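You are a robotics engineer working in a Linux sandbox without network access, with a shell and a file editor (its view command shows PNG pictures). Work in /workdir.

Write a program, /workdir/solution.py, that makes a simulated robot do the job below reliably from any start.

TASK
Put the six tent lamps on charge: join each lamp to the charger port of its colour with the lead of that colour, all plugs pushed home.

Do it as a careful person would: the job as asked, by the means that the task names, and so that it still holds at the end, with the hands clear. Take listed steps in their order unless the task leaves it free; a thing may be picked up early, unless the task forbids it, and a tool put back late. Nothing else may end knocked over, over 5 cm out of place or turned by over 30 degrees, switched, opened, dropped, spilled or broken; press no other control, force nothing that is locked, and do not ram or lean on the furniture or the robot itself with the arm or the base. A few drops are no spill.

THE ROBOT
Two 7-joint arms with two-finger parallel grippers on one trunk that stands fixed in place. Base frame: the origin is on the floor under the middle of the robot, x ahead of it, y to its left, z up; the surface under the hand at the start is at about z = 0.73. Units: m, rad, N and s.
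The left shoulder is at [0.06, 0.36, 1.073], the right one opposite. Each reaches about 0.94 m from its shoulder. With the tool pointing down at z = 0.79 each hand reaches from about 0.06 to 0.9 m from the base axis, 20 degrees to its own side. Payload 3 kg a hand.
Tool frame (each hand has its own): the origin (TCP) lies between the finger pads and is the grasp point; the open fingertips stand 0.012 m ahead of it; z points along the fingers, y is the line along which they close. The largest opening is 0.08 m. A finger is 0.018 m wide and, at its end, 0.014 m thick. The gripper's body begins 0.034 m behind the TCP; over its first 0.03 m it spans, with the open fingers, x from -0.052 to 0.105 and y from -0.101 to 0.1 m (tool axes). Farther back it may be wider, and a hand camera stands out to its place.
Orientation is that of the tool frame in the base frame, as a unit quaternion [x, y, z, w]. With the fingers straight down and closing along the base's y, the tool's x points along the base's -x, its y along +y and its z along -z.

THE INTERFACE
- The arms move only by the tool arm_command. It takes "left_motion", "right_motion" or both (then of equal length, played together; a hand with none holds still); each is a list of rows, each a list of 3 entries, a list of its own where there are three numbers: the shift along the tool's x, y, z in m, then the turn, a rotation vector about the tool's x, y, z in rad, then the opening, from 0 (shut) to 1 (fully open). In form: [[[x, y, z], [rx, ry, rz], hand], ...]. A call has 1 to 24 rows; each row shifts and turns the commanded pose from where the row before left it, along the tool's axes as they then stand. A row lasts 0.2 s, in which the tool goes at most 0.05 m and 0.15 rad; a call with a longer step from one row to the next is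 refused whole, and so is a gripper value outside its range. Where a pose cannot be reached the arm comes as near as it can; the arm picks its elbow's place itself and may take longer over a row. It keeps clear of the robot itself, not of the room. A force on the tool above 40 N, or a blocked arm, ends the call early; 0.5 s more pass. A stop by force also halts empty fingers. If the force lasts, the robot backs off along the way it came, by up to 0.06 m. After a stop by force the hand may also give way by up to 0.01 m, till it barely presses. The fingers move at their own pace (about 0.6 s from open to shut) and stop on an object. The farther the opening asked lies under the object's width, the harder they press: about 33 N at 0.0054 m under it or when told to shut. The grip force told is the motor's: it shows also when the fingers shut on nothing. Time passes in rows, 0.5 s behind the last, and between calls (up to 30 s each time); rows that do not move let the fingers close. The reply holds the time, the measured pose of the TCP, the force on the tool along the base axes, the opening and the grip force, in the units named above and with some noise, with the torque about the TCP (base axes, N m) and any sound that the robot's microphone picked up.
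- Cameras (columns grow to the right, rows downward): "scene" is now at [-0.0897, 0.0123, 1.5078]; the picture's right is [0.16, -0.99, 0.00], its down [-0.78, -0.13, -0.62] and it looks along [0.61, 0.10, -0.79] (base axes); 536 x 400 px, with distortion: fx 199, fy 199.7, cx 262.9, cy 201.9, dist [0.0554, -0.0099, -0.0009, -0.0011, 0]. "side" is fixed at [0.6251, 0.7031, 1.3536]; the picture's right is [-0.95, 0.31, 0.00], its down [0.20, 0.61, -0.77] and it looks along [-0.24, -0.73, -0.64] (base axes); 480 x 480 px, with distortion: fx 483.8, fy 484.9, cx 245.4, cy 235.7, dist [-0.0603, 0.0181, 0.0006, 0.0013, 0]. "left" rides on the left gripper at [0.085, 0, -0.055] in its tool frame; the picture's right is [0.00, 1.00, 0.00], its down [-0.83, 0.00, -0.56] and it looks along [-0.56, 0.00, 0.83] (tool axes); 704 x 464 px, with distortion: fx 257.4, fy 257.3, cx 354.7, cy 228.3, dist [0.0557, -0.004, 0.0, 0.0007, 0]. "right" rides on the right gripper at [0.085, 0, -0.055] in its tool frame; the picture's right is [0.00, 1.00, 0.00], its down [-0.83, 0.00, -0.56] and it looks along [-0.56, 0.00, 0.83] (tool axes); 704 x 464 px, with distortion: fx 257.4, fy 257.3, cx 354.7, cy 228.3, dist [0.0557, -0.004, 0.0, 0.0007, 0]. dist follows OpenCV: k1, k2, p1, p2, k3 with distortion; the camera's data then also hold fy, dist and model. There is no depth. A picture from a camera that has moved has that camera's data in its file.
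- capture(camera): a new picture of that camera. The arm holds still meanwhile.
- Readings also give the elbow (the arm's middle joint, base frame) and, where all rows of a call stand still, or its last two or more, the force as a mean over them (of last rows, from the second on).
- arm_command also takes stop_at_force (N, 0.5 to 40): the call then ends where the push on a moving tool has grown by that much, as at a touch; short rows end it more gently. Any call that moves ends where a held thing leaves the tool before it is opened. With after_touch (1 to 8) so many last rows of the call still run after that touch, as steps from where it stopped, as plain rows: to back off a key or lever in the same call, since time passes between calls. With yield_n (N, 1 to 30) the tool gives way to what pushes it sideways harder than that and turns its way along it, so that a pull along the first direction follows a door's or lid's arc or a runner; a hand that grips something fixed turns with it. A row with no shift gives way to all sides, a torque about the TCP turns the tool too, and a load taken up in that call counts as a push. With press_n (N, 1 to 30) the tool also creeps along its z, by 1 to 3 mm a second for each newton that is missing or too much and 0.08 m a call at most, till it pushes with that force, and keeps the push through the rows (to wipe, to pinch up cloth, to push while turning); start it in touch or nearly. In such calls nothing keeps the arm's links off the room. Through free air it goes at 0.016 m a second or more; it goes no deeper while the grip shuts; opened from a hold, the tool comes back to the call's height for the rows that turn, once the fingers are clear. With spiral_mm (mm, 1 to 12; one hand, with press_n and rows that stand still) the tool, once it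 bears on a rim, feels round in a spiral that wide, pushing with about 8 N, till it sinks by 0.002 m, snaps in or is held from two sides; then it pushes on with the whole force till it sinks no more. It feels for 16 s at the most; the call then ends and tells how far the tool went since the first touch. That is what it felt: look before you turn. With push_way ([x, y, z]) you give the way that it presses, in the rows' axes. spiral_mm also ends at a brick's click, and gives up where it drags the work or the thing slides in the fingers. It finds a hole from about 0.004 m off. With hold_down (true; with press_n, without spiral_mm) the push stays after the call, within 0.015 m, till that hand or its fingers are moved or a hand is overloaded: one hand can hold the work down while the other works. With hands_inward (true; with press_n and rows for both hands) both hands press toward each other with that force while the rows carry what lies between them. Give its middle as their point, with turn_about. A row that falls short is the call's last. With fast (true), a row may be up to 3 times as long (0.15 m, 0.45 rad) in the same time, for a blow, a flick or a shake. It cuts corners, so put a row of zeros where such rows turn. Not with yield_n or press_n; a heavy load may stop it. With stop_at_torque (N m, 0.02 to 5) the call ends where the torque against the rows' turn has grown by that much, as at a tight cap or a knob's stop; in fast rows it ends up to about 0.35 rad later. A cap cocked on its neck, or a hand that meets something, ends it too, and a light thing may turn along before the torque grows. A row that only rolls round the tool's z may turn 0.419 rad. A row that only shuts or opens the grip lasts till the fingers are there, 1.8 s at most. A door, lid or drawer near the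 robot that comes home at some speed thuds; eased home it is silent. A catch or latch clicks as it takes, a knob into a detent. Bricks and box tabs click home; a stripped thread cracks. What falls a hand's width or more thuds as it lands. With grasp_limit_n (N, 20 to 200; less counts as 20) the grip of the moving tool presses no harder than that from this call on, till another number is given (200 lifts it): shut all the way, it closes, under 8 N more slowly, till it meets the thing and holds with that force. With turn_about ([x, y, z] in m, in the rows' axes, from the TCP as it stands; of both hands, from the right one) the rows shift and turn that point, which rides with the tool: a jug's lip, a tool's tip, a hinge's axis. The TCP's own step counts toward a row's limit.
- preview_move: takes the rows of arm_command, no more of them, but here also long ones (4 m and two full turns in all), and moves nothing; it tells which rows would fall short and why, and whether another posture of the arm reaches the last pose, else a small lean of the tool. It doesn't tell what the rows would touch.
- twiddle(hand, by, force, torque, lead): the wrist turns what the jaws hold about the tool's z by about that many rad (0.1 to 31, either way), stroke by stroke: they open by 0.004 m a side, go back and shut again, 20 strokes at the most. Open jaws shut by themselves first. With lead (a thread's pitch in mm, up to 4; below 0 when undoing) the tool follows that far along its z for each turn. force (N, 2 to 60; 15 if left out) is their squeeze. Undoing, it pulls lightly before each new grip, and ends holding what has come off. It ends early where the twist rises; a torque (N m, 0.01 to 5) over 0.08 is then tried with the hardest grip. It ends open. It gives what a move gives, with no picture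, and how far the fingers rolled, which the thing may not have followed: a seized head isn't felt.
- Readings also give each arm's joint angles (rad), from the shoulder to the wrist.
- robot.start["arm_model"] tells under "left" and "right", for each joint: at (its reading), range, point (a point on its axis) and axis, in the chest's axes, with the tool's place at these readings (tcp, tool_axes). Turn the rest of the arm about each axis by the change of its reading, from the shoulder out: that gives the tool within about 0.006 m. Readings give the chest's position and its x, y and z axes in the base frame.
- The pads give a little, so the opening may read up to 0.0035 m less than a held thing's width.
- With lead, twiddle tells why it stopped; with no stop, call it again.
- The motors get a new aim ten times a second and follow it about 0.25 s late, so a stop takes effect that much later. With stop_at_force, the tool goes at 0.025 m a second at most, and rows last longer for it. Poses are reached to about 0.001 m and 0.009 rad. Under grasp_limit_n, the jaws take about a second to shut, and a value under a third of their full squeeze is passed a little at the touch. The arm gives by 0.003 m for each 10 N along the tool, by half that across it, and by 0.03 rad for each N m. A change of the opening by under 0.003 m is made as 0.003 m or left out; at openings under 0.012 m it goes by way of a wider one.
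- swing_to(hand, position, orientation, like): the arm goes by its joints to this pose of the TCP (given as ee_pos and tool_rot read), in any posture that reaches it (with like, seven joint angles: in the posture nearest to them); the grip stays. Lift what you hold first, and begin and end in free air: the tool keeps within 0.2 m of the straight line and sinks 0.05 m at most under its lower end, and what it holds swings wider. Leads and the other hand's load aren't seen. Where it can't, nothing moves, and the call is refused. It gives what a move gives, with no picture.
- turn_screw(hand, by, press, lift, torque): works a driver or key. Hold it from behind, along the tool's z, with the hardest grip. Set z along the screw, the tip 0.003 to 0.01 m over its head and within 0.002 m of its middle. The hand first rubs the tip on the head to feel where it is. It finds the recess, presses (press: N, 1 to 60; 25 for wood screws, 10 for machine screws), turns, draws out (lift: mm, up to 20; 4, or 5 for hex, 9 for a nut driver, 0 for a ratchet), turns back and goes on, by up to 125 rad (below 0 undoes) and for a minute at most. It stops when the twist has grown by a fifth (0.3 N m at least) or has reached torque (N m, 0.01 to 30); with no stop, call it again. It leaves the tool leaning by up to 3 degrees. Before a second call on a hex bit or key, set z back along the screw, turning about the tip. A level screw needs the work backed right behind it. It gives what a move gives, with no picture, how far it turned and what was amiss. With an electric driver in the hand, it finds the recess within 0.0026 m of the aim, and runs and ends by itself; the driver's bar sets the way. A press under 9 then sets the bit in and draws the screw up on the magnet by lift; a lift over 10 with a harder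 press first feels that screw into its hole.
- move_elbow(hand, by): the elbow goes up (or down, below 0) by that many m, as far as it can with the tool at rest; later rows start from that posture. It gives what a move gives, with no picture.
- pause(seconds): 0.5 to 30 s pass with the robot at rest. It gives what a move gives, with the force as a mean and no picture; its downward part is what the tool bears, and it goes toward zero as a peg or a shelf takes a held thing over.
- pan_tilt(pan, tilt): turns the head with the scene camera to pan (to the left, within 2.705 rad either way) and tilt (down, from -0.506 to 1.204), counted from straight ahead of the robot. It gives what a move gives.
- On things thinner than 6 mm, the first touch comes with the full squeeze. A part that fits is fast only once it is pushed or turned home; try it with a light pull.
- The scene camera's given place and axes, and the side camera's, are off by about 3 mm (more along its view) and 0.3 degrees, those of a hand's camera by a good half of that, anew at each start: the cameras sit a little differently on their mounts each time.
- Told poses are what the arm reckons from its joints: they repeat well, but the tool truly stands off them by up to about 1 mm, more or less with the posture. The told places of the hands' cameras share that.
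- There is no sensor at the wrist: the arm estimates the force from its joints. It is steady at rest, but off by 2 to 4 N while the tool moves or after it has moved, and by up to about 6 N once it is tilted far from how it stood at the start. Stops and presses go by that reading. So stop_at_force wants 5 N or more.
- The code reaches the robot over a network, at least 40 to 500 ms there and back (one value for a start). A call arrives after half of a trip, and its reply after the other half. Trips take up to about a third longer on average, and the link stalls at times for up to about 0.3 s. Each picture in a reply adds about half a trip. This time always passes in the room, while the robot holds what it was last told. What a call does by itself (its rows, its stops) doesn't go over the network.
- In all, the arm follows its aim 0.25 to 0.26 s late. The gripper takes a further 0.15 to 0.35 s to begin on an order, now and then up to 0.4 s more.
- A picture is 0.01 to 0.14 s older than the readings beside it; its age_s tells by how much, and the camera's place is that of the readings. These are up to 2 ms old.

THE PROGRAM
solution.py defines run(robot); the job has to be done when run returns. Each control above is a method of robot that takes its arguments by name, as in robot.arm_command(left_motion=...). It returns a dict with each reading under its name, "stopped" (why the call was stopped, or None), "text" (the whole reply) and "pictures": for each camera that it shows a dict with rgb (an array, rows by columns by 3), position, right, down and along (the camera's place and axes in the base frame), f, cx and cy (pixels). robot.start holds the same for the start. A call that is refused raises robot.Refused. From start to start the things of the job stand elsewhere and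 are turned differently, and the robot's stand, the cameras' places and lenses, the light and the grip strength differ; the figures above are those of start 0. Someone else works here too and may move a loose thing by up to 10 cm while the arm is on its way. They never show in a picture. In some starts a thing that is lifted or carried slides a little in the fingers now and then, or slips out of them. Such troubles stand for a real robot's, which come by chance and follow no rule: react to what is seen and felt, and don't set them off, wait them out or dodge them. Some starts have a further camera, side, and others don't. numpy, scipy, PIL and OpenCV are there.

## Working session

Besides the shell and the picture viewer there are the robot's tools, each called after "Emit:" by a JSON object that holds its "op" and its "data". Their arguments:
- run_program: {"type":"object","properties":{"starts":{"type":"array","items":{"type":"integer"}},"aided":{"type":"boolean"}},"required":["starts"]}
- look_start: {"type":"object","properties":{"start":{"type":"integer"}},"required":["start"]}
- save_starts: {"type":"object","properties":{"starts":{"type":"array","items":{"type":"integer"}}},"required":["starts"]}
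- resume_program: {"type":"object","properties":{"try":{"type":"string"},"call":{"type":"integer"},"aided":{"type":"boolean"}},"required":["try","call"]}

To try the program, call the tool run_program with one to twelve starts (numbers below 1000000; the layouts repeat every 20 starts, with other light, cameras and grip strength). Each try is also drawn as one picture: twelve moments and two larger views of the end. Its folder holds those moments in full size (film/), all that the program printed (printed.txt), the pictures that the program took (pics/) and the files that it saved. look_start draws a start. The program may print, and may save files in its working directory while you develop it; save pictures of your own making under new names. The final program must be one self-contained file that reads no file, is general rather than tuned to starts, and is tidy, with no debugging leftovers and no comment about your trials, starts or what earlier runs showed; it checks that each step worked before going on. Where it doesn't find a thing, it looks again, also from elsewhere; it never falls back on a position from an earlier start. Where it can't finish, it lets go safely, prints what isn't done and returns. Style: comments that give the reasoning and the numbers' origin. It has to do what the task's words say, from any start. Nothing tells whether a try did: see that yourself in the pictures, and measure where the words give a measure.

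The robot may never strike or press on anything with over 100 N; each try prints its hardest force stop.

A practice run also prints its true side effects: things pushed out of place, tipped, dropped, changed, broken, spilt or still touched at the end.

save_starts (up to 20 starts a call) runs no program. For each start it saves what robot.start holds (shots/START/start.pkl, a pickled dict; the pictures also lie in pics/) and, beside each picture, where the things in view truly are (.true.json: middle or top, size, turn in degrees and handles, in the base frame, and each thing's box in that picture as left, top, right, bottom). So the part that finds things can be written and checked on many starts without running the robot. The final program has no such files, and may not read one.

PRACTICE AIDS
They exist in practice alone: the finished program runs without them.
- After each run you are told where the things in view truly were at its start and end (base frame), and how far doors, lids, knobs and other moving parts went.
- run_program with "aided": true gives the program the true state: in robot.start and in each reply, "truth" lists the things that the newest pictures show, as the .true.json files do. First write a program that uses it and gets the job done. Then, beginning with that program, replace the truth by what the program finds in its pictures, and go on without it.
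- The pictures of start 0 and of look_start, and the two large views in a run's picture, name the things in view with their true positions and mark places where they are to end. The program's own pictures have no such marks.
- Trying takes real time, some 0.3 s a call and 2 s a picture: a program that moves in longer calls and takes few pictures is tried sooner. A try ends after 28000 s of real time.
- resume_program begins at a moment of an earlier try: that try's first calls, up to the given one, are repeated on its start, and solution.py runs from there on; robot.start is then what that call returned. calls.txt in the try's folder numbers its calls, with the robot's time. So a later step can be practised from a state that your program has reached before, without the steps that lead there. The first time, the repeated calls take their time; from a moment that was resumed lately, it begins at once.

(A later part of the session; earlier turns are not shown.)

```bash
cd /workdir; cat src/a_head.py src/b_view.py src/c_holes.py src/d_table.py
```

```text
"""Put six tent lamps on charge: join each lamp to the charger port of its colour with the lead of that colour.

The two hand cameras find the twelve holes and are calibrated on them. Then the table is mapped from above before
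every step, and the cheapest of these steps is made:

    connect      take a lying plug and push it into its port or, if the other end is in, into its lamp
    rake         push a plug that lies too near the charger out into the open
    move_lead    lift a lead by its cable and lay it out, where neither plug can be reached
    lay_again    unplug a lead whose free end can't be taken, and lay it anew
    press_again  push once more on a plug that may not be home

A step checks itself by sight, by the width of the jaws, by touch and by the snap of the latch. If a check fails, the
hand puts down what it holds, and the next map decides how to go on.

Units are m, rad and N. The robot's figures come from its description and its arm model. The sizes and colours of
leads, lamps and charger are measured on the parts; their places all come from the pictures.
"""
import functools
import itertools
from types import SimpleNamespace as Record

import cv2
import numpy as np
from scipy import ndimage, optimize, spatial
from scipy.spatial.transform import Rotation


# ----------------------------------------------------------------------------------------------------------- geometry

DEG = np.pi / 180
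UP = np.array([0.0, 0.0, 1.0])
DOWN = np.diag([-1.0, 1.0, -1.0])       # the tool's axes with the fingers straight down
TABLE = 0.73                            # height of the table top, from the robot's description


def turned(vector):
    return Rotation.from_rotvec(vector).as_matrix()


def heading(angle):
    return np.array([np.cos(angle), np.sin(angle), 0.0])


def wrapped(angle):
    return (angle + np.pi) % (2 * np.pi) - np.pi


def ramp(value, low, high):
    """0 up to low, 1 from high on, and a straight line between."""
    return np.clip((value - low) / (high - low), 0.0, 1.0)


def box_corners(xs, ys, zs):
    return np.array(list(itertools.product(xs, ys, zs)), float)


def pose_at(point, yaw=0.0, pitch=0.0):
    """A pose is x, y, z, yaw, pitch, roll. With all angles zero the fingers point down and close along y. Pitch above
    zero swings the fingertips toward the camera's side. Yaw is not wrapped, so a straight blend of two poses never
    turns the wrist through its stop."""
    return np.array([*point, yaw, pitch, 0.0], float)


def axes(pose):
    return Rotation.from_euler('ZXY', pose[[3, 5, 4]]).as_matrix() @ DOWN


def shifted(pose, shift):
    return pose + np.r_[shift, 0.0, 0.0, 0.0]


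def blend(first, last, step=0.045):
    """Poses from first (left out) to last, a little closer together than the 0.05 m and 0.15 rad that a row may go.
    Under a roll, yaw and pitch are no longer square to each other; the two small terms allow for that."""
    change = last - first
    yaw, pitch, roll = abs(change[3:])
    turn = np.linalg.norm(change[3:]) + 0.4 * (min(yaw, roll) + abs(np.sin(last[5] + first[5])) * min(yaw, pitch))
    count = max(1, int(np.ceil(max(np.linalg.norm(change[:3]) / step, turn / 0.14) - 1e-9)))
    return [first + change * (i + 1) / count for i in range(count)]


# ----------------------------------------------------------------------------------------------------------- pictures

class Plan:
    """A square grid on a level plane; rows run along x and columns along y."""

    def __init__(self, low, high, cell=0.001):
        self.low, self.cell = np.array(low[:2], float), cell
        self.shape = tuple(np.ceil((np.array(high[:2]) - self.low) / cell).astype(int) + 1)

    def points(self, z):
        x, y = np.indices(self.shape) * self.cell
        return np.stack([x + self.low[0], y + self.low[1], np.full(self.shape, z)], -1)

    def place(self, index):
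        return self.low + np.asarray(index) * self.cell

    def index(self, points):
        return (np.asarray(points)[..., :2] - self.low) / self.cell

    def sample(self, layer, points, order=1):
        return ndimage.map_coordinates(layer, np.moveaxis(self.index(points), -1, 0), order=order)

    def at(self, layer, point):
        return self.sample(layer, point[None])[0]

    def blurred(self, layer, sigma):
        return cv2.GaussianBlur(layer, (0, 0), sigma / self.cell)


class View:
    """A picture of a hand camera, with its geometry and with the hand itself masked out."""

    def __init__(self, picture, hand, pose, opening):
        self.hand = hand
        self.rgb = np.asarray(picture['rgb'], np.float32)
        self.focal = np.array([picture['f'], picture.get('fy', picture['f'])])
        self.centre = np.array([picture['cx'], picture['cy']])
        self.dist = np.array(picture.get('dist', np.zeros(5)), float)
        self.told = (np.array(picture['position'], float),
                     np.array([picture['right'], picture['down'], picture['along']], float))
        self.position, self.rows = self.told
        self.clear = np.ones(self.rgb.shape[:2], np.uint8)
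        self.clear[-36:] = 0                      # the palm fills the lowest rows
        for side in (1, -1):
            # A finger with 3 mm to spare: its 18 x 14 mm end, and the root that widens toward the palm.
            inner = opening / 2 - 0.003
            finger = np.r_[box_corners((-0.012, 0.012), (side * inner, side * (inner + 0.02)), (0.015,)),
                           box_corners((-0.014, 0.016), (side * inner, side * (inner + 0.035)), (-0.04,))]
            self.hide(pose[:3] + finger @ axes(pose).T, self.clear)

    def remount(self, error):
        """Correct the told pose by the mount's error (a shift and a turn in camera axes)."""
        position, rows = self.told
        self.position = position + error[:3] @ rows
        self.rows = turned(error[3:]) @ rows

    def project(self, points):
        """Pixels by OpenCV's lens model. Its polynomial is valid only out to the picture's corners, at a squared
        radius of under 3, so points beyond are kept from folding back in."""
        local = (np.asarray(points) - self.position) @ self.rows.T
        depth = np.maximum(local[..., 2], 1e-4)
        x, y = np.clip(local[..., 0] / depth, -2.5, 2.5), np.clip(local[..., 1] / depth, -2.5, 2.5)
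        k1, k2, p1, p2, k3 = self.dist
        r2 = x * x + y * y
        held = np.minimum(r2, 3.0)
        gain = 1 + held * (k1 + held * (k2 + held * k3))
        return np.stack([x * gain + 2 * p1 * x * y + p2 * (r2 + 2 * x * x),
                         y * gain + p1 * (r2 + 2 * y * y) + 2 * p2 * x * y], -1) * self.focal + self.centre

    def on_plane(self, pixel, z):
        matrix = np.array([[self.focal[0], 0, self.centre[0]], [0, self.focal[1], self.centre[1]], [0, 0, 1]])
        flat = cv2.undistortPoints(np.array(pixel, float).reshape(1, 1, 2), matrix, self.dist)
        ray = np.append(flat.ravel(), 1) @ self.rows
        return self.position + ray * (z - self.position[2]) / ray[2]

    def hide(self, corners, mask):
        """Blank out the convex body with these corners in a mask."""
        ahead = corners[(corners - self.position) @ self.rows[2] > 0.005]
        if len(ahead) >= 3:
            cv2.fillConvexPoly(mask, cv2.convexHull(self.project(ahead).round().astype(np.int32)), 0)

    def warp(self, points, mask=None):
        """The colours seen at a 2-D array of points, and which of these points are in sight."""
        pixels = self.project(points).astype(np.float32)
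        return (cv2.remap(self.rgb, pixels, None, cv2.INTER_LINEAR, borderMode=cv2.BORDER_REPLICATE),
                cv2.remap(self.clear if mask is None else mask, pixels, None, cv2.INTER_NEAREST) > 0)


# ------------------------------------------------------------------------------------------------------------ colours

# Hue (degrees) and chroma of the five paints, measured against the grey of the table.
PAINT = {'red': (0, 0.85), 'orange': (31, 1.0), 'yellow': (55, 0.88), 'green': (137, 0.6), 'blue': (222, 1.05)}
COLOURS = (*PAINT, 'white')


def table_grey(view):
    """The white balance. The table is most of what lies 15 degrees or more under the horizon and is neither black
    nor coloured; paint and floor are more than a third saturated."""
    rows, columns = np.indices(view.clear.shape)[:, ::4, ::4]
    rays = np.dstack([(np.dstack([columns, rows]) - view.centre) / view.focal, np.ones(rows.shape)]) @ view.rows
    pixels = view.rgb[::4, ::4][(view.clear[::4, ::4] > 0) & (rays[..., 2] < -0.25)]
    high, low = pixels.max(1), pixels.min(1)
    pale = pixels[(high - low < 0.33 * high) & (high > 60)]
    return np.median(pale if len(pale) > 200 else pixels, axis=0).astype(np.float32)


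def paint_layers(rgb, grey, light=1.0):
    """How much each pixel (0 to 1) shows each colour; light is the table's local brightness.

    Half of a paint's chroma counts in full, as a cable is only 3 px wide and blurs into the table. The ramps begin
    above the table's grain and the camera's noise."""
    relative = (rgb / grey).astype(np.float32)
    hue, saturation, value = np.moveaxis(cv2.cvtColor(relative, cv2.COLOR_RGB2HSV), -1, 0)
    away = np.array([np.abs((hue - own + 180) % 360 - 180) for own, _ in PAINT.values()])
    nearest = np.where(away.min(0) < 40, away.argmin(0), -1)
    chroma = saturation * value / light
    layers = {name: (nearest == i) * ramp(chroma / full, 0.17, 0.5) * ramp(saturation, 0.15, 0.25)
              for i, (name, (_, full)) in enumerate(PAINT.items())}
    # White is about 1.5 times as bright as the table, unless the sensor clips before that.
    top = np.minimum(1.5, 252 / (grey.max() * light))
    layers['white'] = (ramp(relative.min(-1) / light, 1 + 0.2 * (top - 1), 1 + 0.7 * (top - 1))
                       * (1 - ramp(saturation, 0.17, 0.25)))
    return {name: layer.astype(np.float32) for name, layer in layers.items()}


# -------------------------------------------------------------------------------------------------------------- holes

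# The height of the face round a hole, and the radius of the painted disc on it. A hole's key is (kind, colour).
FACE = {'port': TABLE + 0.069, 'lamp': TABLE + 0.094}
DISC = {'port': 0.0145, 'lamp': 0.026}
HOLES = [(kind, colour) for colour in COLOURS for kind in FACE]


def mate(key):
    """The hole for the other end of the same lead."""
    return 'lamp' if key[0] == 'port' else 'port', key[1]


def circle(radius):
    return radius * np.array([heading(angle) for angle in np.arange(16) * np.pi / 8])


def find_holes(view, grey):
    """Open holes in sight: a dark dot in an evenly painted disc. Gives {key: pixel}."""
    level = (FACE['port'] + FACE['lamp']) / 2
    reach = np.clip(4 * (view.position[2] - level), 0.01, 0.42)     # flatter than 1 in 4, a view shows no dot
    plan = Plan(view.position - reach, view.position + reach)
    rgb, seen = view.warp(plan.points(level))
    # A dot is darker than all of a ring 7 mm from its middle, which a line or an edge is not.
    bright = plan.blurred(rgb.max(-1), 0.001)
    ring = cv2.circle(np.zeros((15, 15), np.uint8), (7, 7), 7, 1, 1)
    depth = 1 - bright / np.maximum(cv2.erode(bright, ring), 1)
    peaks = (depth > 0.15) & (depth == cv2.dilate(depth, np.ones((9, 9), np.uint8))) & seen
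    found = {}
    for index, kind in itertools.product(np.argwhere(peaks), DISC):
        centre = view.on_plane(view.project(np.append(plan.place(index), level)), FACE[kind])
        colour, score = rate_disc(view, grey, centre, kind)
        if score > found.get((kind, colour), (0,))[0]:
            found[kind, colour] = (score, dot_centre(view, centre))
    return {key: view.project(point) for key, (_, point) in found.items()}


def rate_disc(view, grey, centre, kind):
    """The colour of the disc round a dot, and how well it fits this kind of hole (0 if not at all). It is probed on
    three rings: beside the dot, well inside the rim and well outside it."""
    colours, visible = view.warp(centre + np.array([circle(r) for r in (0.007, 0.72 * DISC[kind], 1.25 * DISC[kind])]))
    if not visible[0].all() or visible.mean() < 0.75:
        return None, 0
    paint = np.median(colours[0], axis=0)
    alike = np.linalg.norm(colours - paint, axis=-1) < 0.17 * np.linalg.norm(paint)     # shading stays within this
    inside, outside = alike[:2][visible[:2]].mean(), alike[2][visible[2]].mean()
    layers = paint_layers(paint[None, None], grey)
    colour = max(layers, key=lambda name: layers[name][0, 0])
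    if kind == 'lamp':      # seen at a slant, it shows its painted side along half of its rim
        ends = outside < 0.6
    else:                   # a port has the charger's dark top round it
        ends = outside < 0.4 and ((colours[2] / grey).max(-1) < 1.1).mean() > 0.6
    return colour, inside - 0.5 * outside if inside > 0.85 and ends and layers[colour][0, 0] > 0.5 else 0


def dot_centre(view, point):
    """The middle of the dark dot near this point, to a fraction of a pixel: the centroid of what is darker than the
    paint, in a window twice the dot's size."""
    for _ in range(3):
        points = Plan(point - 0.0055, point + 0.0055, 0.00025).points(point[2])
        bright = view.warp(points)[0].sum(-1)
        inside = np.linalg.norm(points - point, axis=-1) < 0.0052
        weight = np.maximum(0.88 * np.percentile(bright[inside], 80) - bright, 0) * inside + 1e-9
        point = np.tensordot(weight, points, 2) / weight.sum()
    return point


def adjust(sightings):
    """Fit the holes and the errors of both cameras' mounts to sightings (view, key, pixel).

    The mounts are said to be off by about 1.5 mm and 0.003 rad, and a dot is found to half a pixel. Views with the
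    wrist turned differently separate the mounts from the holes' places. Gives the holes and each hand's correction."""
    agree = 0.012           # a third of the ports' spacing, and more than a mount can account for
    keys = sorted({key for _, key, _ in sightings})
    first = {}
    for key in keys:        # begin from the sighting that most others agree with
        places = np.array([view.on_plane(pixel, FACE[key[0]]) for view, k, pixel in sightings[::-1] if k == key])
        first[key] = places[(spatial.distance.cdist(places, places) < agree).sum(1).argmax()]
    sightings = [(view, key, pixel) for view, key, pixel in sightings
                 if np.linalg.norm(view.on_plane(pixel, FACE[key[0]]) - first[key]) < agree]
    views = {view for view, _, _ in sightings}
    spread = np.tile([0.0015] * 3 + [0.003] * 3, 2)

    def unpack(x):
        mounts = dict(zip(('left', 'right'), (x[:12] * spread).reshape(2, 6)))
        for view in views:
            view.remount(mounts[view.hand])
        return {key: first[key] + 0.001 * np.append(xy, 0) for key, xy in zip(keys, x[12:].reshape(-1, 2))}, mounts

    def misfit(x):
        holes, _ = unpack(x)
        return np.concatenate([x[:12]] + [(view.project(holes[key]) - pixel) / 0.5 for view, key, pixel in sightings])

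    return unpack(optimize.least_squares(misfit, np.zeros(12 + 2 * len(keys)), loss='soft_l1', f_scale=2.0).x)


# --------------------------------------------------------------------------------------- the row of charger and lamps

class Block:
    """An upright box on the table, round a point: so far in front, behind and to each side."""

    def __init__(self, origin, yaw, front, back, half, top):
        self.origin = np.append(origin[:2], 0)
        self.rows = turned(UP * yaw).T
        self.low, self.high = np.array([-front, -half, TABLE]), np.array([back, half, top])

    def corners(self, spare):
        return self.origin + box_corners(*zip(self.low - spare, self.high + spare)) @ self.rows

    def gap(self, points):
        """Distance of points from the box, below zero inside it."""
        local = (points - self.origin) @ self.rows.T
        out = np.maximum(self.low - local, local - self.high)
        return np.linalg.norm(np.maximum(out, 0), axis=-1) + np.minimum(out.max(-1), 0)


def row_blocks(holes, filled):
    """The charger, the lamps, their racks and the standing plugs, each by its outer size round its holes."""
    ports = np.array([point for (kind, _), point in holes.items() if kind == 'port'])
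    yaw = -np.arctan(np.polyfit(ports[:, 1], ports[:, 0], 1)[0])
    blocks = [Block(ports.mean(0), yaw, 0.029, 0.075, 0.12, FACE['port'])]
    for key, point in holes.items():
        if key[0] == 'lamp':
            blocks += [Block(point, 0, 0.029, 0.029, 0.029, FACE['lamp']),
                       Block(point, 0, 0.042, 0.042, 0.046, TABLE + 0.022)]
        if key in filled:
            blocks.append(Block(point, 0, 0.007, 0.007, 0.007, point[2] + 0.04))
    return blocks


def table_outline(views, point):
    """Corners of as much of the table as the views show round this point: the largest surface that has the table's
    grey, give or take shadows and gloss."""
    plan = Plan(point - [0.45, 0.95, 0], point + [0.45, 0.95, 0], 0.002)
    wood = np.zeros(plan.shape, np.uint8)
    for view in views:
        rgb, seen = view.warp(plan.points(TABLE))
        relative = plan.blurred(rgb, 0.002) / table_grey(view)
        high, low = relative.max(-1), relative.min(-1)
        wood |= seen & (high - low < 0.13 * high) & (low > 0.62) & (high < 1.45)
    # Drop specks under 10 mm, bridge the leads (18 mm), then cut off all that is narrower than 42 mm.
    for operation, cells in ((cv2.MORPH_OPEN, 5), (cv2.MORPH_CLOSE, 9), (cv2.MORPH_OPEN, 21)):
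        wood = cv2.morphologyEx(wood, operation, np.ones((cells, cells), np.uint8))
    parts, _ = ndimage.label(wood)
    inner = ndimage.binary_erosion(parts == np.bincount(parts[parts > 0]).argmax(), iterations=3)
    return plan.place(cv2.convexHull(np.argwhere(inner).astype(np.int32))[:, 0])


# ------------------------------------------------------------------------------------------------- leads on the table

# A plug, along its axis from the middle of its body: the pin's tip, the body's ends, and the end of the strain
# relief. The body is 13 mm square, the pin 4.6 mm and the cable 4 mm thick.
PIN_TIP, BODY, RELIEF = 0.023, 0.0138, 0.024
PIN = PIN_TIP - BODY
LYING = TABLE + 0.0065
CABLE_LENGTH = 0.43
# Under a blur of this width a cable keeps 0.3 of its colour, a plug 0.75 and two plugs side by side 0.95.
PLUG_BLUR = 0.0055


class TableMap:
    """What lies on the table, from one or more views, drawn at the height of a lying plug's axis."""

    def __init__(self, views, blocks, outline, plan):
        self.plan = plan
        points = plan.points(LYING)
        inside = np.zeros(plan.shape, np.uint8)
        cv2.fillConvexPoly(inside, plan.index(outline)[:, ::-1].round().astype(np.int32), 1)
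        self.inland = ndimage.distance_transform_edt(inside) * plan.cell        # distance from the table's edge
        self.layers = {colour: np.zeros(plan.shape, np.float32) for colour in COLOURS}
        self.eye = np.zeros(plan.shape + (3,), np.float32)                      # where each place was seen from
        finest = np.full(plan.shape, np.inf)
        for view in views:
            clear = view.clear.copy()
            for block in blocks:
                view.hide(block.corners(0.002), clear)
            rgb, seen = view.warp(points, clear)
            # Each place comes from the view with the smallest pixels there. Over 3 mm a pixel, a cable is lost.
            sight = points - view.position
            pixel = np.linalg.norm(sight, axis=-1) ** 2 / -sight[..., 2] / view.focal[0]
            seen &= (inside > 0) & (pixel < 0.0031)
            if not seen.any():
                continue
            # Shading and vignetting change slowly. The upper quartile over 0.1 m follows them, and neither the leads
            # nor their shadows.
            grey = table_grey(view)
            bright = (rgb / grey).min(-1)
            skip = round(0.005 / plan.cell)
            coarse = np.where(seen, bright, np.median(bright[seen]))[::skip, ::skip]
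            light = cv2.resize(ndimage.percentile_filter(coarse, 72, size=21), plan.shape[::-1]).clip(0.5)
            use = seen & (pixel < finest)
            for colour, layer in paint_layers(rgb, grey, light).items():
                self.layers[colour][use] = layer[use]
            finest[use], self.eye[use] = pixel[use], view.position
        self.seen = np.isfinite(finest)

    def leads(self, without=None):
        return np.minimum(sum(layer for colour, layer in self.layers.items() if colour != without), 1)

    def crowd(self, colour):
        """How much of the other leads lies within a finger's width of each place."""
        return self.plan.blurred(self.leads(without=colour), 0.018)

    def lumps(self, layer):
        """The plugs without their cables: what a 9 mm disc fits into."""
        size = round(0.009 / self.plan.cell) | 1
        return cv2.morphologyEx(layer, cv2.MORPH_OPEN, cv2.getStructuringElement(cv2.MORPH_ELLIPSE, (size, size)))

    def share(self, layer, point, yaw, along, across):
        """How much of two mirrored strips beside a point is covered in this layer."""
        u, v = np.meshgrid(np.linspace(*along, 15), np.outer((1, -1), np.linspace(*across, 12)))
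        strips = point + u[..., None] * heading(yaw) + v[..., None] * heading(yaw + np.pi / 2)
        return self.plan.sample(layer, strips).mean()

    def solids(self):
        """Each lead's cells. Patches under 50 mm2 (12 mm of cable) are colour fringes. White needs twice that, as
        the pins of all leads look white."""
        solids = {}
        for colour, layer in self.layers.items():
            mask = self.plan.blurred(layer, 0.001) > 0.35
            parts, _ = ndimage.label(mask, np.ones((3, 3)))
            area = np.bincount(parts.ravel())[parts] * self.plan.cell ** 2
            solids[colour] = mask & (area > (110.5e-6 if colour == 'white' else 50.5e-6))
        return solids

    def others(self, colour):
        return np.any([self.solids[name] for name in COLOURS if name != colour], axis=0)

    def lie(self, colour):
        """How this lead lies among the others. Each one that passes over it cuts its picture in two; gaps of up to
        two cable widths with nothing in them, and what is out of sight, are not cuts."""
        own, others = self.solids[colour], self.others(colour)
        joined = ndimage.binary_dilation(own, iterations=4) & ~ndimage.binary_dilation(others) | own
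        pieces, _ = ndimage.label(np.pad(joined | ~self.seen, 1, constant_values=True), np.ones((3, 3)))
        pieces = pieces[1:-1, 1:-1]
        touching = np.unique(pieces[own & ndimage.binary_dilation(others, iterations=4)])
        return Record(touched=len(touching) > 0, covered=max(len(touching) - 1, 0),
                      centre=self.plan.place(np.argwhere(own).mean(0) if own.any() else 0),
                      bare_from=lambda point: (pieces[own] == self.plan.sample(pieces, point[None], order=0)).mean())

    def cable_points(self, colour):
        """Points 5 mm apart along the middle of this lead's cable, each with the cable's direction."""
        plan, layer = self.plan, self.layers[colour]
        thin = (plan.blurred(layer, 0.0015) > 0.45) & (plan.blurred(layer, PLUG_BLUR) < 0.45)
        cells = plan.place(np.argwhere(thin & (self.inland > 0.02)))
        found = []
        for place in cells:
            if all(np.linalg.norm(place - point[:2]) > 0.005 for point, _ in found):
                near = cells[np.linalg.norm(cells - place, axis=1) < 0.009]
                if len(near) * plan.cell ** 2 > 35e-6:        # half of the 18 x 4 mm that a cable fills here
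                    spread, ways = np.linalg.eigh(np.cov(near.T))
                    if spread[1] > 4 * spread[0]:             # at least twice as long as wide
                        found.append((np.append(near.mean(0), TABLE), np.arctan2(ways[1, 1], ways[0, 1])))
        return found

    def plug_misfit(self, colour, spot, eye):
        """Seen minus expected outline of a plug at spot = (x, y, direction of its pin), scaled so that the squares
        add up to the share of the outline that is wrong."""
        u, v = np.mgrid[-0.029:0.0281:0.001, -0.012:0.0121:0.001]
        along, across = heading(spot[2])[:2], heading(spot[2] + np.pi / 2)[:2]
        # Seen at a slant, the sides add to the outline, evenly about its middle. The body's section is a 7 mm square
        # with 3 mm of rounding on it.
        slant = (spot[:2] - eye[:2]) / (eye[2] - LYING)
        sideways, endways = abs(slant @ across), abs(slant @ along)
        round_gain = np.hypot(1, sideways)

        def bar(low, high, half):       # with edges as soft as a pixel
            return np.prod([ramp(d, -0.0012, 0.0012) for d in (u - low, high - u, half - abs(v))], axis=0)

        body = bar(-BODY - 0.005 * endways, BODY + 0.004 * endways, 0.0035 * (1 + sideways) + 0.003 * round_gain)
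        relief = bar(-RELIEF, 0, (0.0045 + 0.13 * (u + BODY)) * round_gain)      # tapers from 9 to 6.5 mm
        shape = np.maximum.reduce([body, relief, bar(-0.04, 0, 0.002 * round_gain)])
        pin = bar(BODY - 0.002, PIN_TIP, 0.0023 * round_gain) * (1 - shape)
        points = spot[:2] + u[..., None] * along + v[..., None] * across
        seen = {name: self.plan.sample(layer, points) for name, layer in self.layers.items()}
        own = seen[colour]
        # What is missing counts less where another lead lies across the plug.
        across_it = np.minimum(sum(seen[name] for name in COLOURS if name != colour), 1)
        misfit = (own - shape - (pin if colour == 'white' else 0)) * (1 - 0.6 * shape * across_it)
        # The lead's other plug may lie right beside this one; then the surplus on that one side counts less.
        flanks = [(side * v > 0) * (abs(u) < BODY) * (1 - shape) for side in (1, -1)]
        lopsided = np.subtract(*((own * flank).sum() / (flank.sum() + 1) for flank in flanks))
        misfit[(misfit > 0) & (np.sign(lopsided) * v > 0.005)] *= 1 - 0.7 * ramp(abs(lopsided), 0.15, 0.4)
        return np.append(misfit, 0.7 * pin * (1 - seen['white'])) / np.sqrt((shape ** 2).sum())

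    def fit_plug(self, colour, spot, eye):
        """The plug that fits best near a spot. The slope is probed in steps of 0.3 mm (3 % of an unknown that begins
        at 10 mm), which span the picture's grain."""
        scale = np.array([0.001, 0.001, 0.07])        # 0.07 rad move the body's ends by 1 mm
        fit = optimize.least_squares(lambda x: self.plug_misfit(colour, spot + (x - 10) * scale, eye),
                                     np.full(3, 10.0), diff_step=0.03, xtol=2e-3, ftol=1e-3, max_nfev=20)
        x, y, yaw = spot + (fit.x - 10) * scale
        return Record(colour=colour, point=np.array([x, y, LYING]), yaw=wrapped(yaw), quality=1 - 2 * fit.cost)

    def plugs(self, colour, count):
        """The best fits of a lying plug of this colour, at most count of them. The thickest places are searched in
        steps of 3 mm and 15 degrees, and the ten best guesses that differ are refined."""
        skip = round(0.003 / self.plan.cell)
        thick = (self.plan.blurred(self.layers[colour], PLUG_BLUR) * self.seen)[::skip, ::skip]
        cells = np.argwhere((thick > 0.5) & (thick > 0.8 * ndimage.maximum_filter(thick, 7)))
        guesses = [(np.append(self.plan.place(index), yaw), self.eye[tuple(index)])
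                   for index in skip * cells[np.argsort(-thick[tuple(cells.T)])[:120]]
                   for yaw in np.arange(24) * np.pi / 12]
        best = []
        for spot, eye in sorted(guesses, key=lambda guess: (self.plug_misfit(colour, *guess) ** 2).sum()):
            if all(np.hypot(*(spot - other)[:2]) > 0.007 or abs(wrapped(spot - other)[2]) > 40 * DEG
                   for other, _ in best):
                best.append((spot, eye))
        found, taken = [], np.full((1, 3), np.inf)
        for plug in sorted((self.fit_plug(colour, *guess) for guess in best[:10]), key=lambda plug: -plug.quality):
            # A plug fits by two thirds or more, which crossing cables do not. Two plugs can't overlap.
            axis = plug.point + np.outer((-0.009, 0, 0.009), heading(plug.yaw))
            if plug.quality > 0.65 and spatial.distance.cdist(axis, taken).min() > 0.0105:
                found, taken = found + [plug], np.r_[taken, axis]
        return found[:count]
```

```bash
cd /workdir; cat src/e_rig.py src/f_grasps.py src/g_scene.py
```

```text
# ---------------------------------------------------------------------------------------------------------- the robot

SIDE = {'left': 1, 'right': -1}
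OTHER = {'left': 'right', 'right': 'left'}
FULL_OPENING = 0.08
CAMERA = np.array([0.085, 0.0, -0.055])      # the hand camera's place in the tool frame
# Shoulder to wrist is 0.72 m with the arm straight and 0.18 m with the elbow at its stop; these keep a margin.
REACH, FOLDED = 0.70, 0.21
TOUCH = 8                                    # a force stop above the 2 to 6 N by which the reading may be off

# The hand as spheres (x, y, z, radius) in the tool frame: the edges of the palm, the box on its back, the camera and
# the wrist.
HAND_BODY = np.array(
    [(x * s, y, z, 0.0) for y in np.linspace(-0.1, 0.1, 21) for s in (1, -1)
     for x, z in ((0.018, -0.034), (0.03, -0.055), (0.032, -0.08), (0.032, -0.1))]
    + [(-0.052, y, z, 0.0) for y in (-0.017, 0.017) for z in (-0.046, -0.07, -0.1)]
    + [(*CAMERA, 0.024), (0, 0, -0.13, 0.048), (0, 0, -0.17, 0.05), (0, 0, -0.22, 0.06)])


def hand_gap(pose, blocks, opening):
    """The least distance between the hand at this pose and the blocks. Two spheres cover each finger."""
    fingers = [(0, s * (opening / 2 + 0.007), z, 0.011) for s in (1, -1) for z in (0.004, -0.015)]
    body = np.r_[HAND_BODY, fingers]
    points = pose[:3] + body[:, :3] @ axes(pose).T
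    return min((block.gap(points) - body[:, 3]).min() for block in blocks)


def camera_pose(place, yaw, pitch):
    """The pose that puts the hand's camera at this place."""
    pose = pose_at(place, yaw, pitch)
    return shifted(pose, -axes(pose) @ CAMERA)


def parked(hand):
    """High and beside its own shoulder, out of the other hand's way."""
    return pose_at([0.4, 0.55 * SIDE[hand], 1.1], 0, 20 * DEG)


class Setback(Exception):
    """A step did not work; the job goes on from a new look at the table."""


def must(done, otherwise):
    if not done:
        raise Setback(otherwise)


class Rig:
    """Absolute poses on top of the robot's relative rows."""

    def __init__(self, robot):
        self.robot, self.reading = robot, robot.start
        self.aim = {hand: np.zeros(6) for hand in SIDE}               # the commanded poses
        self.aim = {hand: self.pose(hand) for hand in SIDE}
        self.opening = {hand: FULL_OPENING for hand in SIDE}          # what the next rows ask of the jaws
        self.mount = {hand: np.zeros(6) for hand in SIDE}             # the cameras' corrections
        self.shoulder = {hand: np.add(robot.start['chest position'], robot.start['arm_model'][hand]['point'][1])
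                         for hand in SIDE}
        self.posture = {hand: robot.start[hand + '_joint angles'] for hand in SIDE}
        self.sounds = []

    def call(self, control, **arguments):
        """Use a control and keep its reply. False if it was refused, in which case nothing moved."""
        try:
            self.reading = control(**arguments)
        except self.robot.Refused:
            return False
        self.sounds += [line for line in self.reading['text'].splitlines() if line.startswith('heard')]
        return True

    def heard(self, sound, since):
        return any(sound in line for line in self.sounds[since:])

    def pose(self, hand):
        """The measured pose, with the yaw on the same turn as the aim's."""
        turn = Rotation.from_quat(self.reading[hand + '_tool_rot']) * Rotation.from_matrix(DOWN)
        yaw, roll, pitch = turn.as_euler('ZXY')
        aim = self.aim[hand][3]
        return np.array([*self.reading[hand + '_ee_pos'], aim + wrapped(yaw - aim), pitch, roll])

    def width(self, hand):
        return self.reading[hand + '_grip_width']

    def force(self, hand):
        return np.array(self.reading[hand + '_ft_force'])

    def stretch(self, hand, pose):
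        """From shoulder to wrist, which by the arm model is 0.207 m behind the TCP and 0.088 m to the side."""
        fingers = axes(pose)[:, 2]
        span = pose[:3] - 0.207 * fingers - self.shoulder[hand]
        return np.hypot(span @ fingers, np.linalg.norm(np.cross(span, fingers)) - 0.088)

    def in_reach(self, hand, pose, farthest=REACH - 0.02):
        """A pose in free air, moved by up to 0.3 m toward the shoulder or away from it till the arm can take it."""
        outward = (pose[:3] - self.shoulder[hand]) * [1, 1, 0]
        for _ in range(60):
            stretch = self.stretch(hand, pose)
            if FOLDED < stretch < farthest:
                break
            pose = shifted(pose, (0.005 if stretch <= FOLDED else -0.005) * outward / np.linalg.norm(outward))
        return pose

    def row(self, hand, first, last):
        frame = axes(first)
        return [((last - first)[:3] @ frame).tolist(),
                Rotation.from_matrix(frame.T @ axes(last)).as_rotvec().tolist(),
                float(self.opening[hand] / FULL_OPENING)]

    def track(self, hand, way, step=0.045):
        """Poses one row apart along a way, which bends round the shoulder where it comes too near."""
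        poses = [self.aim[hand]]
        for first, last in zip((self.aim[hand], *way), way):
            for pose in blend(first, last, step):
                poses += blend(poses[-1], self.in_reach(hand, pose, np.inf), 0.049)
        return poses

    def play(self, tracks, **options):
        """Run tracks, 24 rows to a call. False if something stopped a hand on its way."""
        length = max(map(len, tracks.values()))
        tracks = {hand: poses + poses[-1:] * (length - len(poses)) for hand, poses in tracks.items()}
        for at in range(0, length - 1, 24):
            parts = {hand: poses[at:at + 25] for hand, poses in tracks.items()}
            motions = {hand + '_motion': [self.row(hand, a, b) for a, b in zip(poses, poses[1:])]
                       for hand, poses in parts.items()}
            if not self.call(self.robot.arm_command, **motions, **options):
                return False
            self.aim.update({hand: poses[-1] for hand, poses in parts.items()})
            # Rows count from the commanded pose, which the robot resets where it is held up.
            short = [hand for hand in parts
                     if self.reading['stopped'] or f'{hand} hand out of reach' in self.reading['text']]
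            self.aim.update({hand: self.pose(hand) for hand in short})
            if short:
                return False
        return True

    def move(self, hand, *way, step=0.045, **options):
        """Go through these poses. A row lasts 0.2 s, so the step sets the speed."""
        return self.play({hand: self.track(hand, way, step)}, **options)

    def move_by(self, hand, shift, **options):
        return self.move(hand, shifted(self.aim[hand], shift), **options)

    def move_both(self, ways):
        return self.play({hand: self.track(hand, way) for hand, way in ways.items()})

    def glide(self, hand, pose):
        """Move with a smooth start and stop. A hanging lead is a pendulum of 0.46 m with a period of 1.4 s; a
        raised-cosine speed over three periods (20 rows) leaves about 1 % of the way as swing."""
        first = self.aim[hand]
        time = np.linspace(0, 1, 1 + max(20, 2 * len(blend(first, pose))))[1:]
        shares = time - np.sin(2 * np.pi * time) / (2 * np.pi)
        return self.move(hand, *(first + share * (pose - first) for share in shares))

    def grip(self, hand, opening):
        """Gives the width that results. A stop by force halts the fingers, so they are told again."""
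        for _ in range(3):
            self.opening[hand] = opening
            if self.play({hand: [self.aim[hand]] * 2}):
                break
        return self.width(hand)

    def swing_out_elbow(self, hand):
        """With the elbow upright, tilting the fingers forward bends the wrist back to its stop. With the elbow 0.18 m
        or more to one side, the wrist rolls over instead. Lowering it by 0.09 m swings it out that far."""
        line = self.aim[hand][:3] - self.shoulder[hand]
        aside = np.cross(line, self.reading[hand + '_elbow'] - self.shoulder[hand])[2] / np.hypot(*line[:2])
        if abs(aside) < 0.18:
            self.call(self.robot.move_elbow, hand=hand, by=-0.09)

    def rise(self, hand, height):
        """Go straight up. If the elbow has strayed so low that it bars the way, raise it first."""
        for _ in range(3):
            left = height - self.aim[hand][2]
            if left < 0.005 or self.move(hand, self.in_reach(hand, shifted(self.aim[hand], left * UP))):
                return
            self.call(self.robot.move_elbow, hand=hand, by=0.2)

    def settle(self, hand, pose):
        """Go to a pose high in free air, in the upright posture that the arm had at first. This pose is absolute, so
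        it also ends the drift that relative rows gather at every stop."""
        if self.call(self.robot.swing_to, hand=hand, position=pose[:3].tolist(), like=self.posture[hand],
                     orientation=Rotation.from_matrix(axes(pose)).as_quat().tolist()):
            self.aim[hand] = pose
            if self.reading['stopped']:
                self.aim[hand] = self.pose(hand)
        else:
            self.move(hand, pose)

    def look(self, hand):
        view = View(self.robot.capture(camera=hand)['pictures'][hand], hand, self.pose(hand), self.width(hand))
        view.remount(self.mount[hand])
        return view


# -------------------------------------------------------------------------------------------------- ways to take hold

# A lying plug is taken with the fingers leaning 45 degrees over its cable. Leaning 45 degrees the other way then
# stands it upright, so no regrasp is needed. More lean would put the palm on the table. Less lean needs less room
# behind the plug, but lowers the camera at the hole.
LEANS = (45 * DEG, 35 * DEG)
# Fingers that lean this way keep the 0.2 m wide palm off the row while their tips work right in front of it.
AWAY = -21 * DEG
# 3.5 mm beside a plug let the fingers in between neighbours. A cable gets more, as it may be taken askew.
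PLUG_OPENING, CABLE_OPENING = 0.02, 0.028
# At a standing plug, the open fingers have to fit between its neighbours, 36 mm to each side. They leave it this way.
STANDING_OPENING = 0.022
BACK_OUT = np.array([-0.05, 0.0, 0.02])
# What the shut jaws read. A plug is held across its flats or its corners; between these lies a plug with a cable
# caught beside it. A cable sinks into the pads, but reads wide if it is held askew.
PLUG_WIDTHS = ((0.0105, 0.0145), (0.016, 0.0185))
CABLE_WIDTHS = ((0.0002, 0.02),)
CLEARANCE = 0.006       # between hand and row: the errors of the arm, of the holes' places and of the blocks' sizes
RUN_UP = 0.042          # so far ahead of a grasp, the fingers come down clear of the pin of a plug that lies beside it
RAKE_GAP = 0.006        # from a cable's middle to the fingertips that come down beside it
# From a level hand that holds one plug to the tip of the other one, which hangs under it.
HANG = np.array([0.05, 0.0, -0.455])


def wrist_yaw(hand, yaw):
    """The turn of this yaw that the wrist can do: 200 degrees inward, 160 outward."""
    return SIDE[hand] * (wrapped(SIDE[hand] * yaw + 20 * DEG) - 20 * DEG)


def plug_grasp(hand, point, yaw, lean):
    """The fingertips' lowest edge, 15 mm under the TCP, stays 1 mm over the table. The pads sit 6 mm behind the
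    body's middle, so that the fingertips are still 4 mm off the face when the plug is home."""
    return pose_at([*(point - 0.006 * heading(yaw))[:2], TABLE + 0.016], wrist_yaw(hand, yaw + np.pi), lean)


def tips_at(hand, point, yaw, pitch):
    """The pose with the fingertips' lowest edge at this point: 12 mm ahead of the TCP, half a finger to one side."""
    pose = pose_at(point, wrist_yaw(hand, yaw), pitch)
    return shifted(pose, -axes(pose) @ [-0.009 * np.sign(pitch), 0, 0.012])


def backed_off(pose, distance):
    """Back along the fingers, and a little higher."""
    return shifted(pose, distance * (0.3 * UP - 0.8 * axes(pose)[:, 2]))


def room(grasp, blocks):
    """The hand's least distance from the blocks at a plug grasp and on its way there."""
    return min(hand_gap(backed_off(grasp, distance), blocks, PLUG_OPENING) for distance in (0, 0.03, 0.06))


def hold_of(point, yaw, pose):
    """How a lying plug sits in a hand that has closed on it: the jaws centre it between them."""
    return Record(tip=(point + PIN_TIP * heading(yaw) - pose[:3]) @ axes(pose) * [1, 0, 1], lean=pose[4])


USUAL_HOLD = hold_of(LYING * UP, 0.0, plug_grasp('left', LYING * UP, 0.0, LEANS[0]))


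def upright(hold, place):
    """The pose that holds a plug upright with its tip at this place."""
    pose = pose_at(place, 0, hold.lean - 90 * DEG)
    return shifted(pose, -axes(pose) @ hold.tip)


# ------------------------------------------------------------------------------------------------------------ looking

class Scene:
    """What is known of the holes and the table, and the looks that keep it up to date."""

    def __init__(self, rig):
        self.rig = rig
        self.holes = {}             # key: the middle of the hole's mouth
        self.filled = set()         # the keys of the holes that have a plug in them
        self.middle = None          # of the charger's ports
        self.outline = None         # of the table
        self.grey = {}              # each hand camera's white balance, for views that show no table

    def look_from(self, middle, apart, height, yaw, pitch):
        """A picture from each hand, the cameras so far to either side of a point and so high over the table."""
        rig = self.rig
        places = {hand: [middle[0], middle[1] + side * apart, TABLE + height] for hand, side in SIDE.items()}
        rig.move_both({hand: [rig.in_reach(hand, camera_pose(place, SIDE[hand] * yaw, pitch))]
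                       for hand, place in places.items()})
        return [rig.look(hand) for hand in SIDE]

    def look_down(self, shift=(-0.06, 0.0), apart=0.2):
        """The cameras lean 34 degrees on the hands, so this pitch points them about straight down. From 0.34 m each
        shows its half of the table at 1.3 mm a pixel, with the fingertips still over the standing cables."""
        return self.look_from(self.middle[:2] + shift, apart, 0.34, 0, 32 * DEG)

    def look_at_row(self):
        """With less pitch the fingers hide none of the row."""
        return self.look_from(self.middle[:2] - [0.04, 0], 0.18, 0.33, 0, 14 * DEG)

    def find_row(self):
        """Find the twelve holes and the table, and calibrate the cameras on the holes. Gives views of the table."""
        views, sightings = [], []

        def survey(*where):
            for view in self.look_from(*where):
                views.append(view)
                sightings.extend((view, key, pixel) for key, pixel in find_holes(view, table_grey(view)).items())
            if sightings:
                self.holes, self.rig.mount = adjust(sightings)
            return [point for (kind, _), point in self.holes.items() if kind == 'port']

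        # Search from the middle of the space that both arms reach, then from its corners.
        self.rig.opening = {hand: PLUG_OPENING for hand in SIDE}
        for middle in ((0.6, 0.0), (0.45, 0.1), (0.72, -0.1), (0.72, 0.15), (0.45, -0.15)):
            ports = survey(middle, 0.2, 0.4, 0, 12 * DEG)
            if len(ports) >= 4:
                break
        must(len(ports) >= 4, 'the charger was not found')
        # Look once with the wrists turned, for the calibration; then from place to place till all are seen twice.
        middle = np.mean(ports, axis=0)[:2]
        survey(middle - [0.01, 0], 0.2, 0.32, 70 * DEG, 20 * DEG)
        for shift in ((-0.04, 0), (-0.08, 0.06), (-0.01, -0.06), (-0.08, -0.06), (-0.01, 0.06)):
            ports = survey(middle + shift, 0.18, 0.31, 0, 14 * DEG)
            if all(sum(seen == key for _, seen, _ in sightings) >= 2 for key in HOLES):
                break
        self.middle = np.mean(ports, axis=0)
        views += self.look_down()
        self.outline = table_outline(views, self.middle)
        self.grey = {view.hand: table_grey(view) for view in views[-2:]}
        return views[-2:]

    def review_holes(self, views):
        """A hole that shows open has no plug in it. One that shows elsewhere, by more than a view can err (3 mm) and
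        by no more than someone may move a thing (0.1 m), has been moved."""
        for view in views:
            for key, pixel in find_holes(view, table_grey(view)).items():
                point = view.on_plane(pixel, FACE[key[0]])
                off = np.linalg.norm(point - self.holes.get(key, point + UP))
                if key in self.filled and off < 0.003:
                    self.filled.remove(key)
                elif key not in self.filled and 0.006 < off < 0.12:
                    self.holes[key] = point

    def blocks(self):
        return row_blocks(self.holes, self.filled)

    def table_map(self, views):
        """From beyond the table's front edge to the row, and most of a lead's length past the outer lamps."""
        plan = Plan(self.middle - [0.34, 0.62, 0], self.middle + [0.04, 0.62, 0])
        return TableMap(views, self.blocks(), self.outline, plan)

    def close_up(self, hand, point):
        plan = Plan(point - 0.06, point + 0.06, 0.0005)
        return TableMap([self.rig.look(hand)], self.blocks(), self.outline, plan)

    def same_plug(self, hand, plug, within):
        """The plug as the hand sees it now, or None if it is not about where it was. One that lies 10 mm or more to
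        the side is taken for its neighbour, which is at least a body's width away."""
        def off(other):
            return np.linalg.norm(other.point - plug.point)

        return min((other for other in self.close_up(hand, plug.point).plugs(plug.colour, 2)
                    if off(other) < within and abs(wrapped(other.yaw - plug.yaw)) < 25 * DEG
                    and abs((other.point - plug.point) @ heading(plug.yaw + np.pi / 2)) < 0.01), key=off, default=None)

    def cable_shift(self, hand, colour, point):
        """From a point of a cable to where the hand sees the cable now: at most two cable widths."""
        shifts = [seen - point for seen, _ in self.close_up(hand, point).cable_points(colour)]
        must(any(np.linalg.norm(shift) < 0.008 for shift in shifts), 'the cable is not where it was')
        return min(shifts, key=np.linalg.norm)
```

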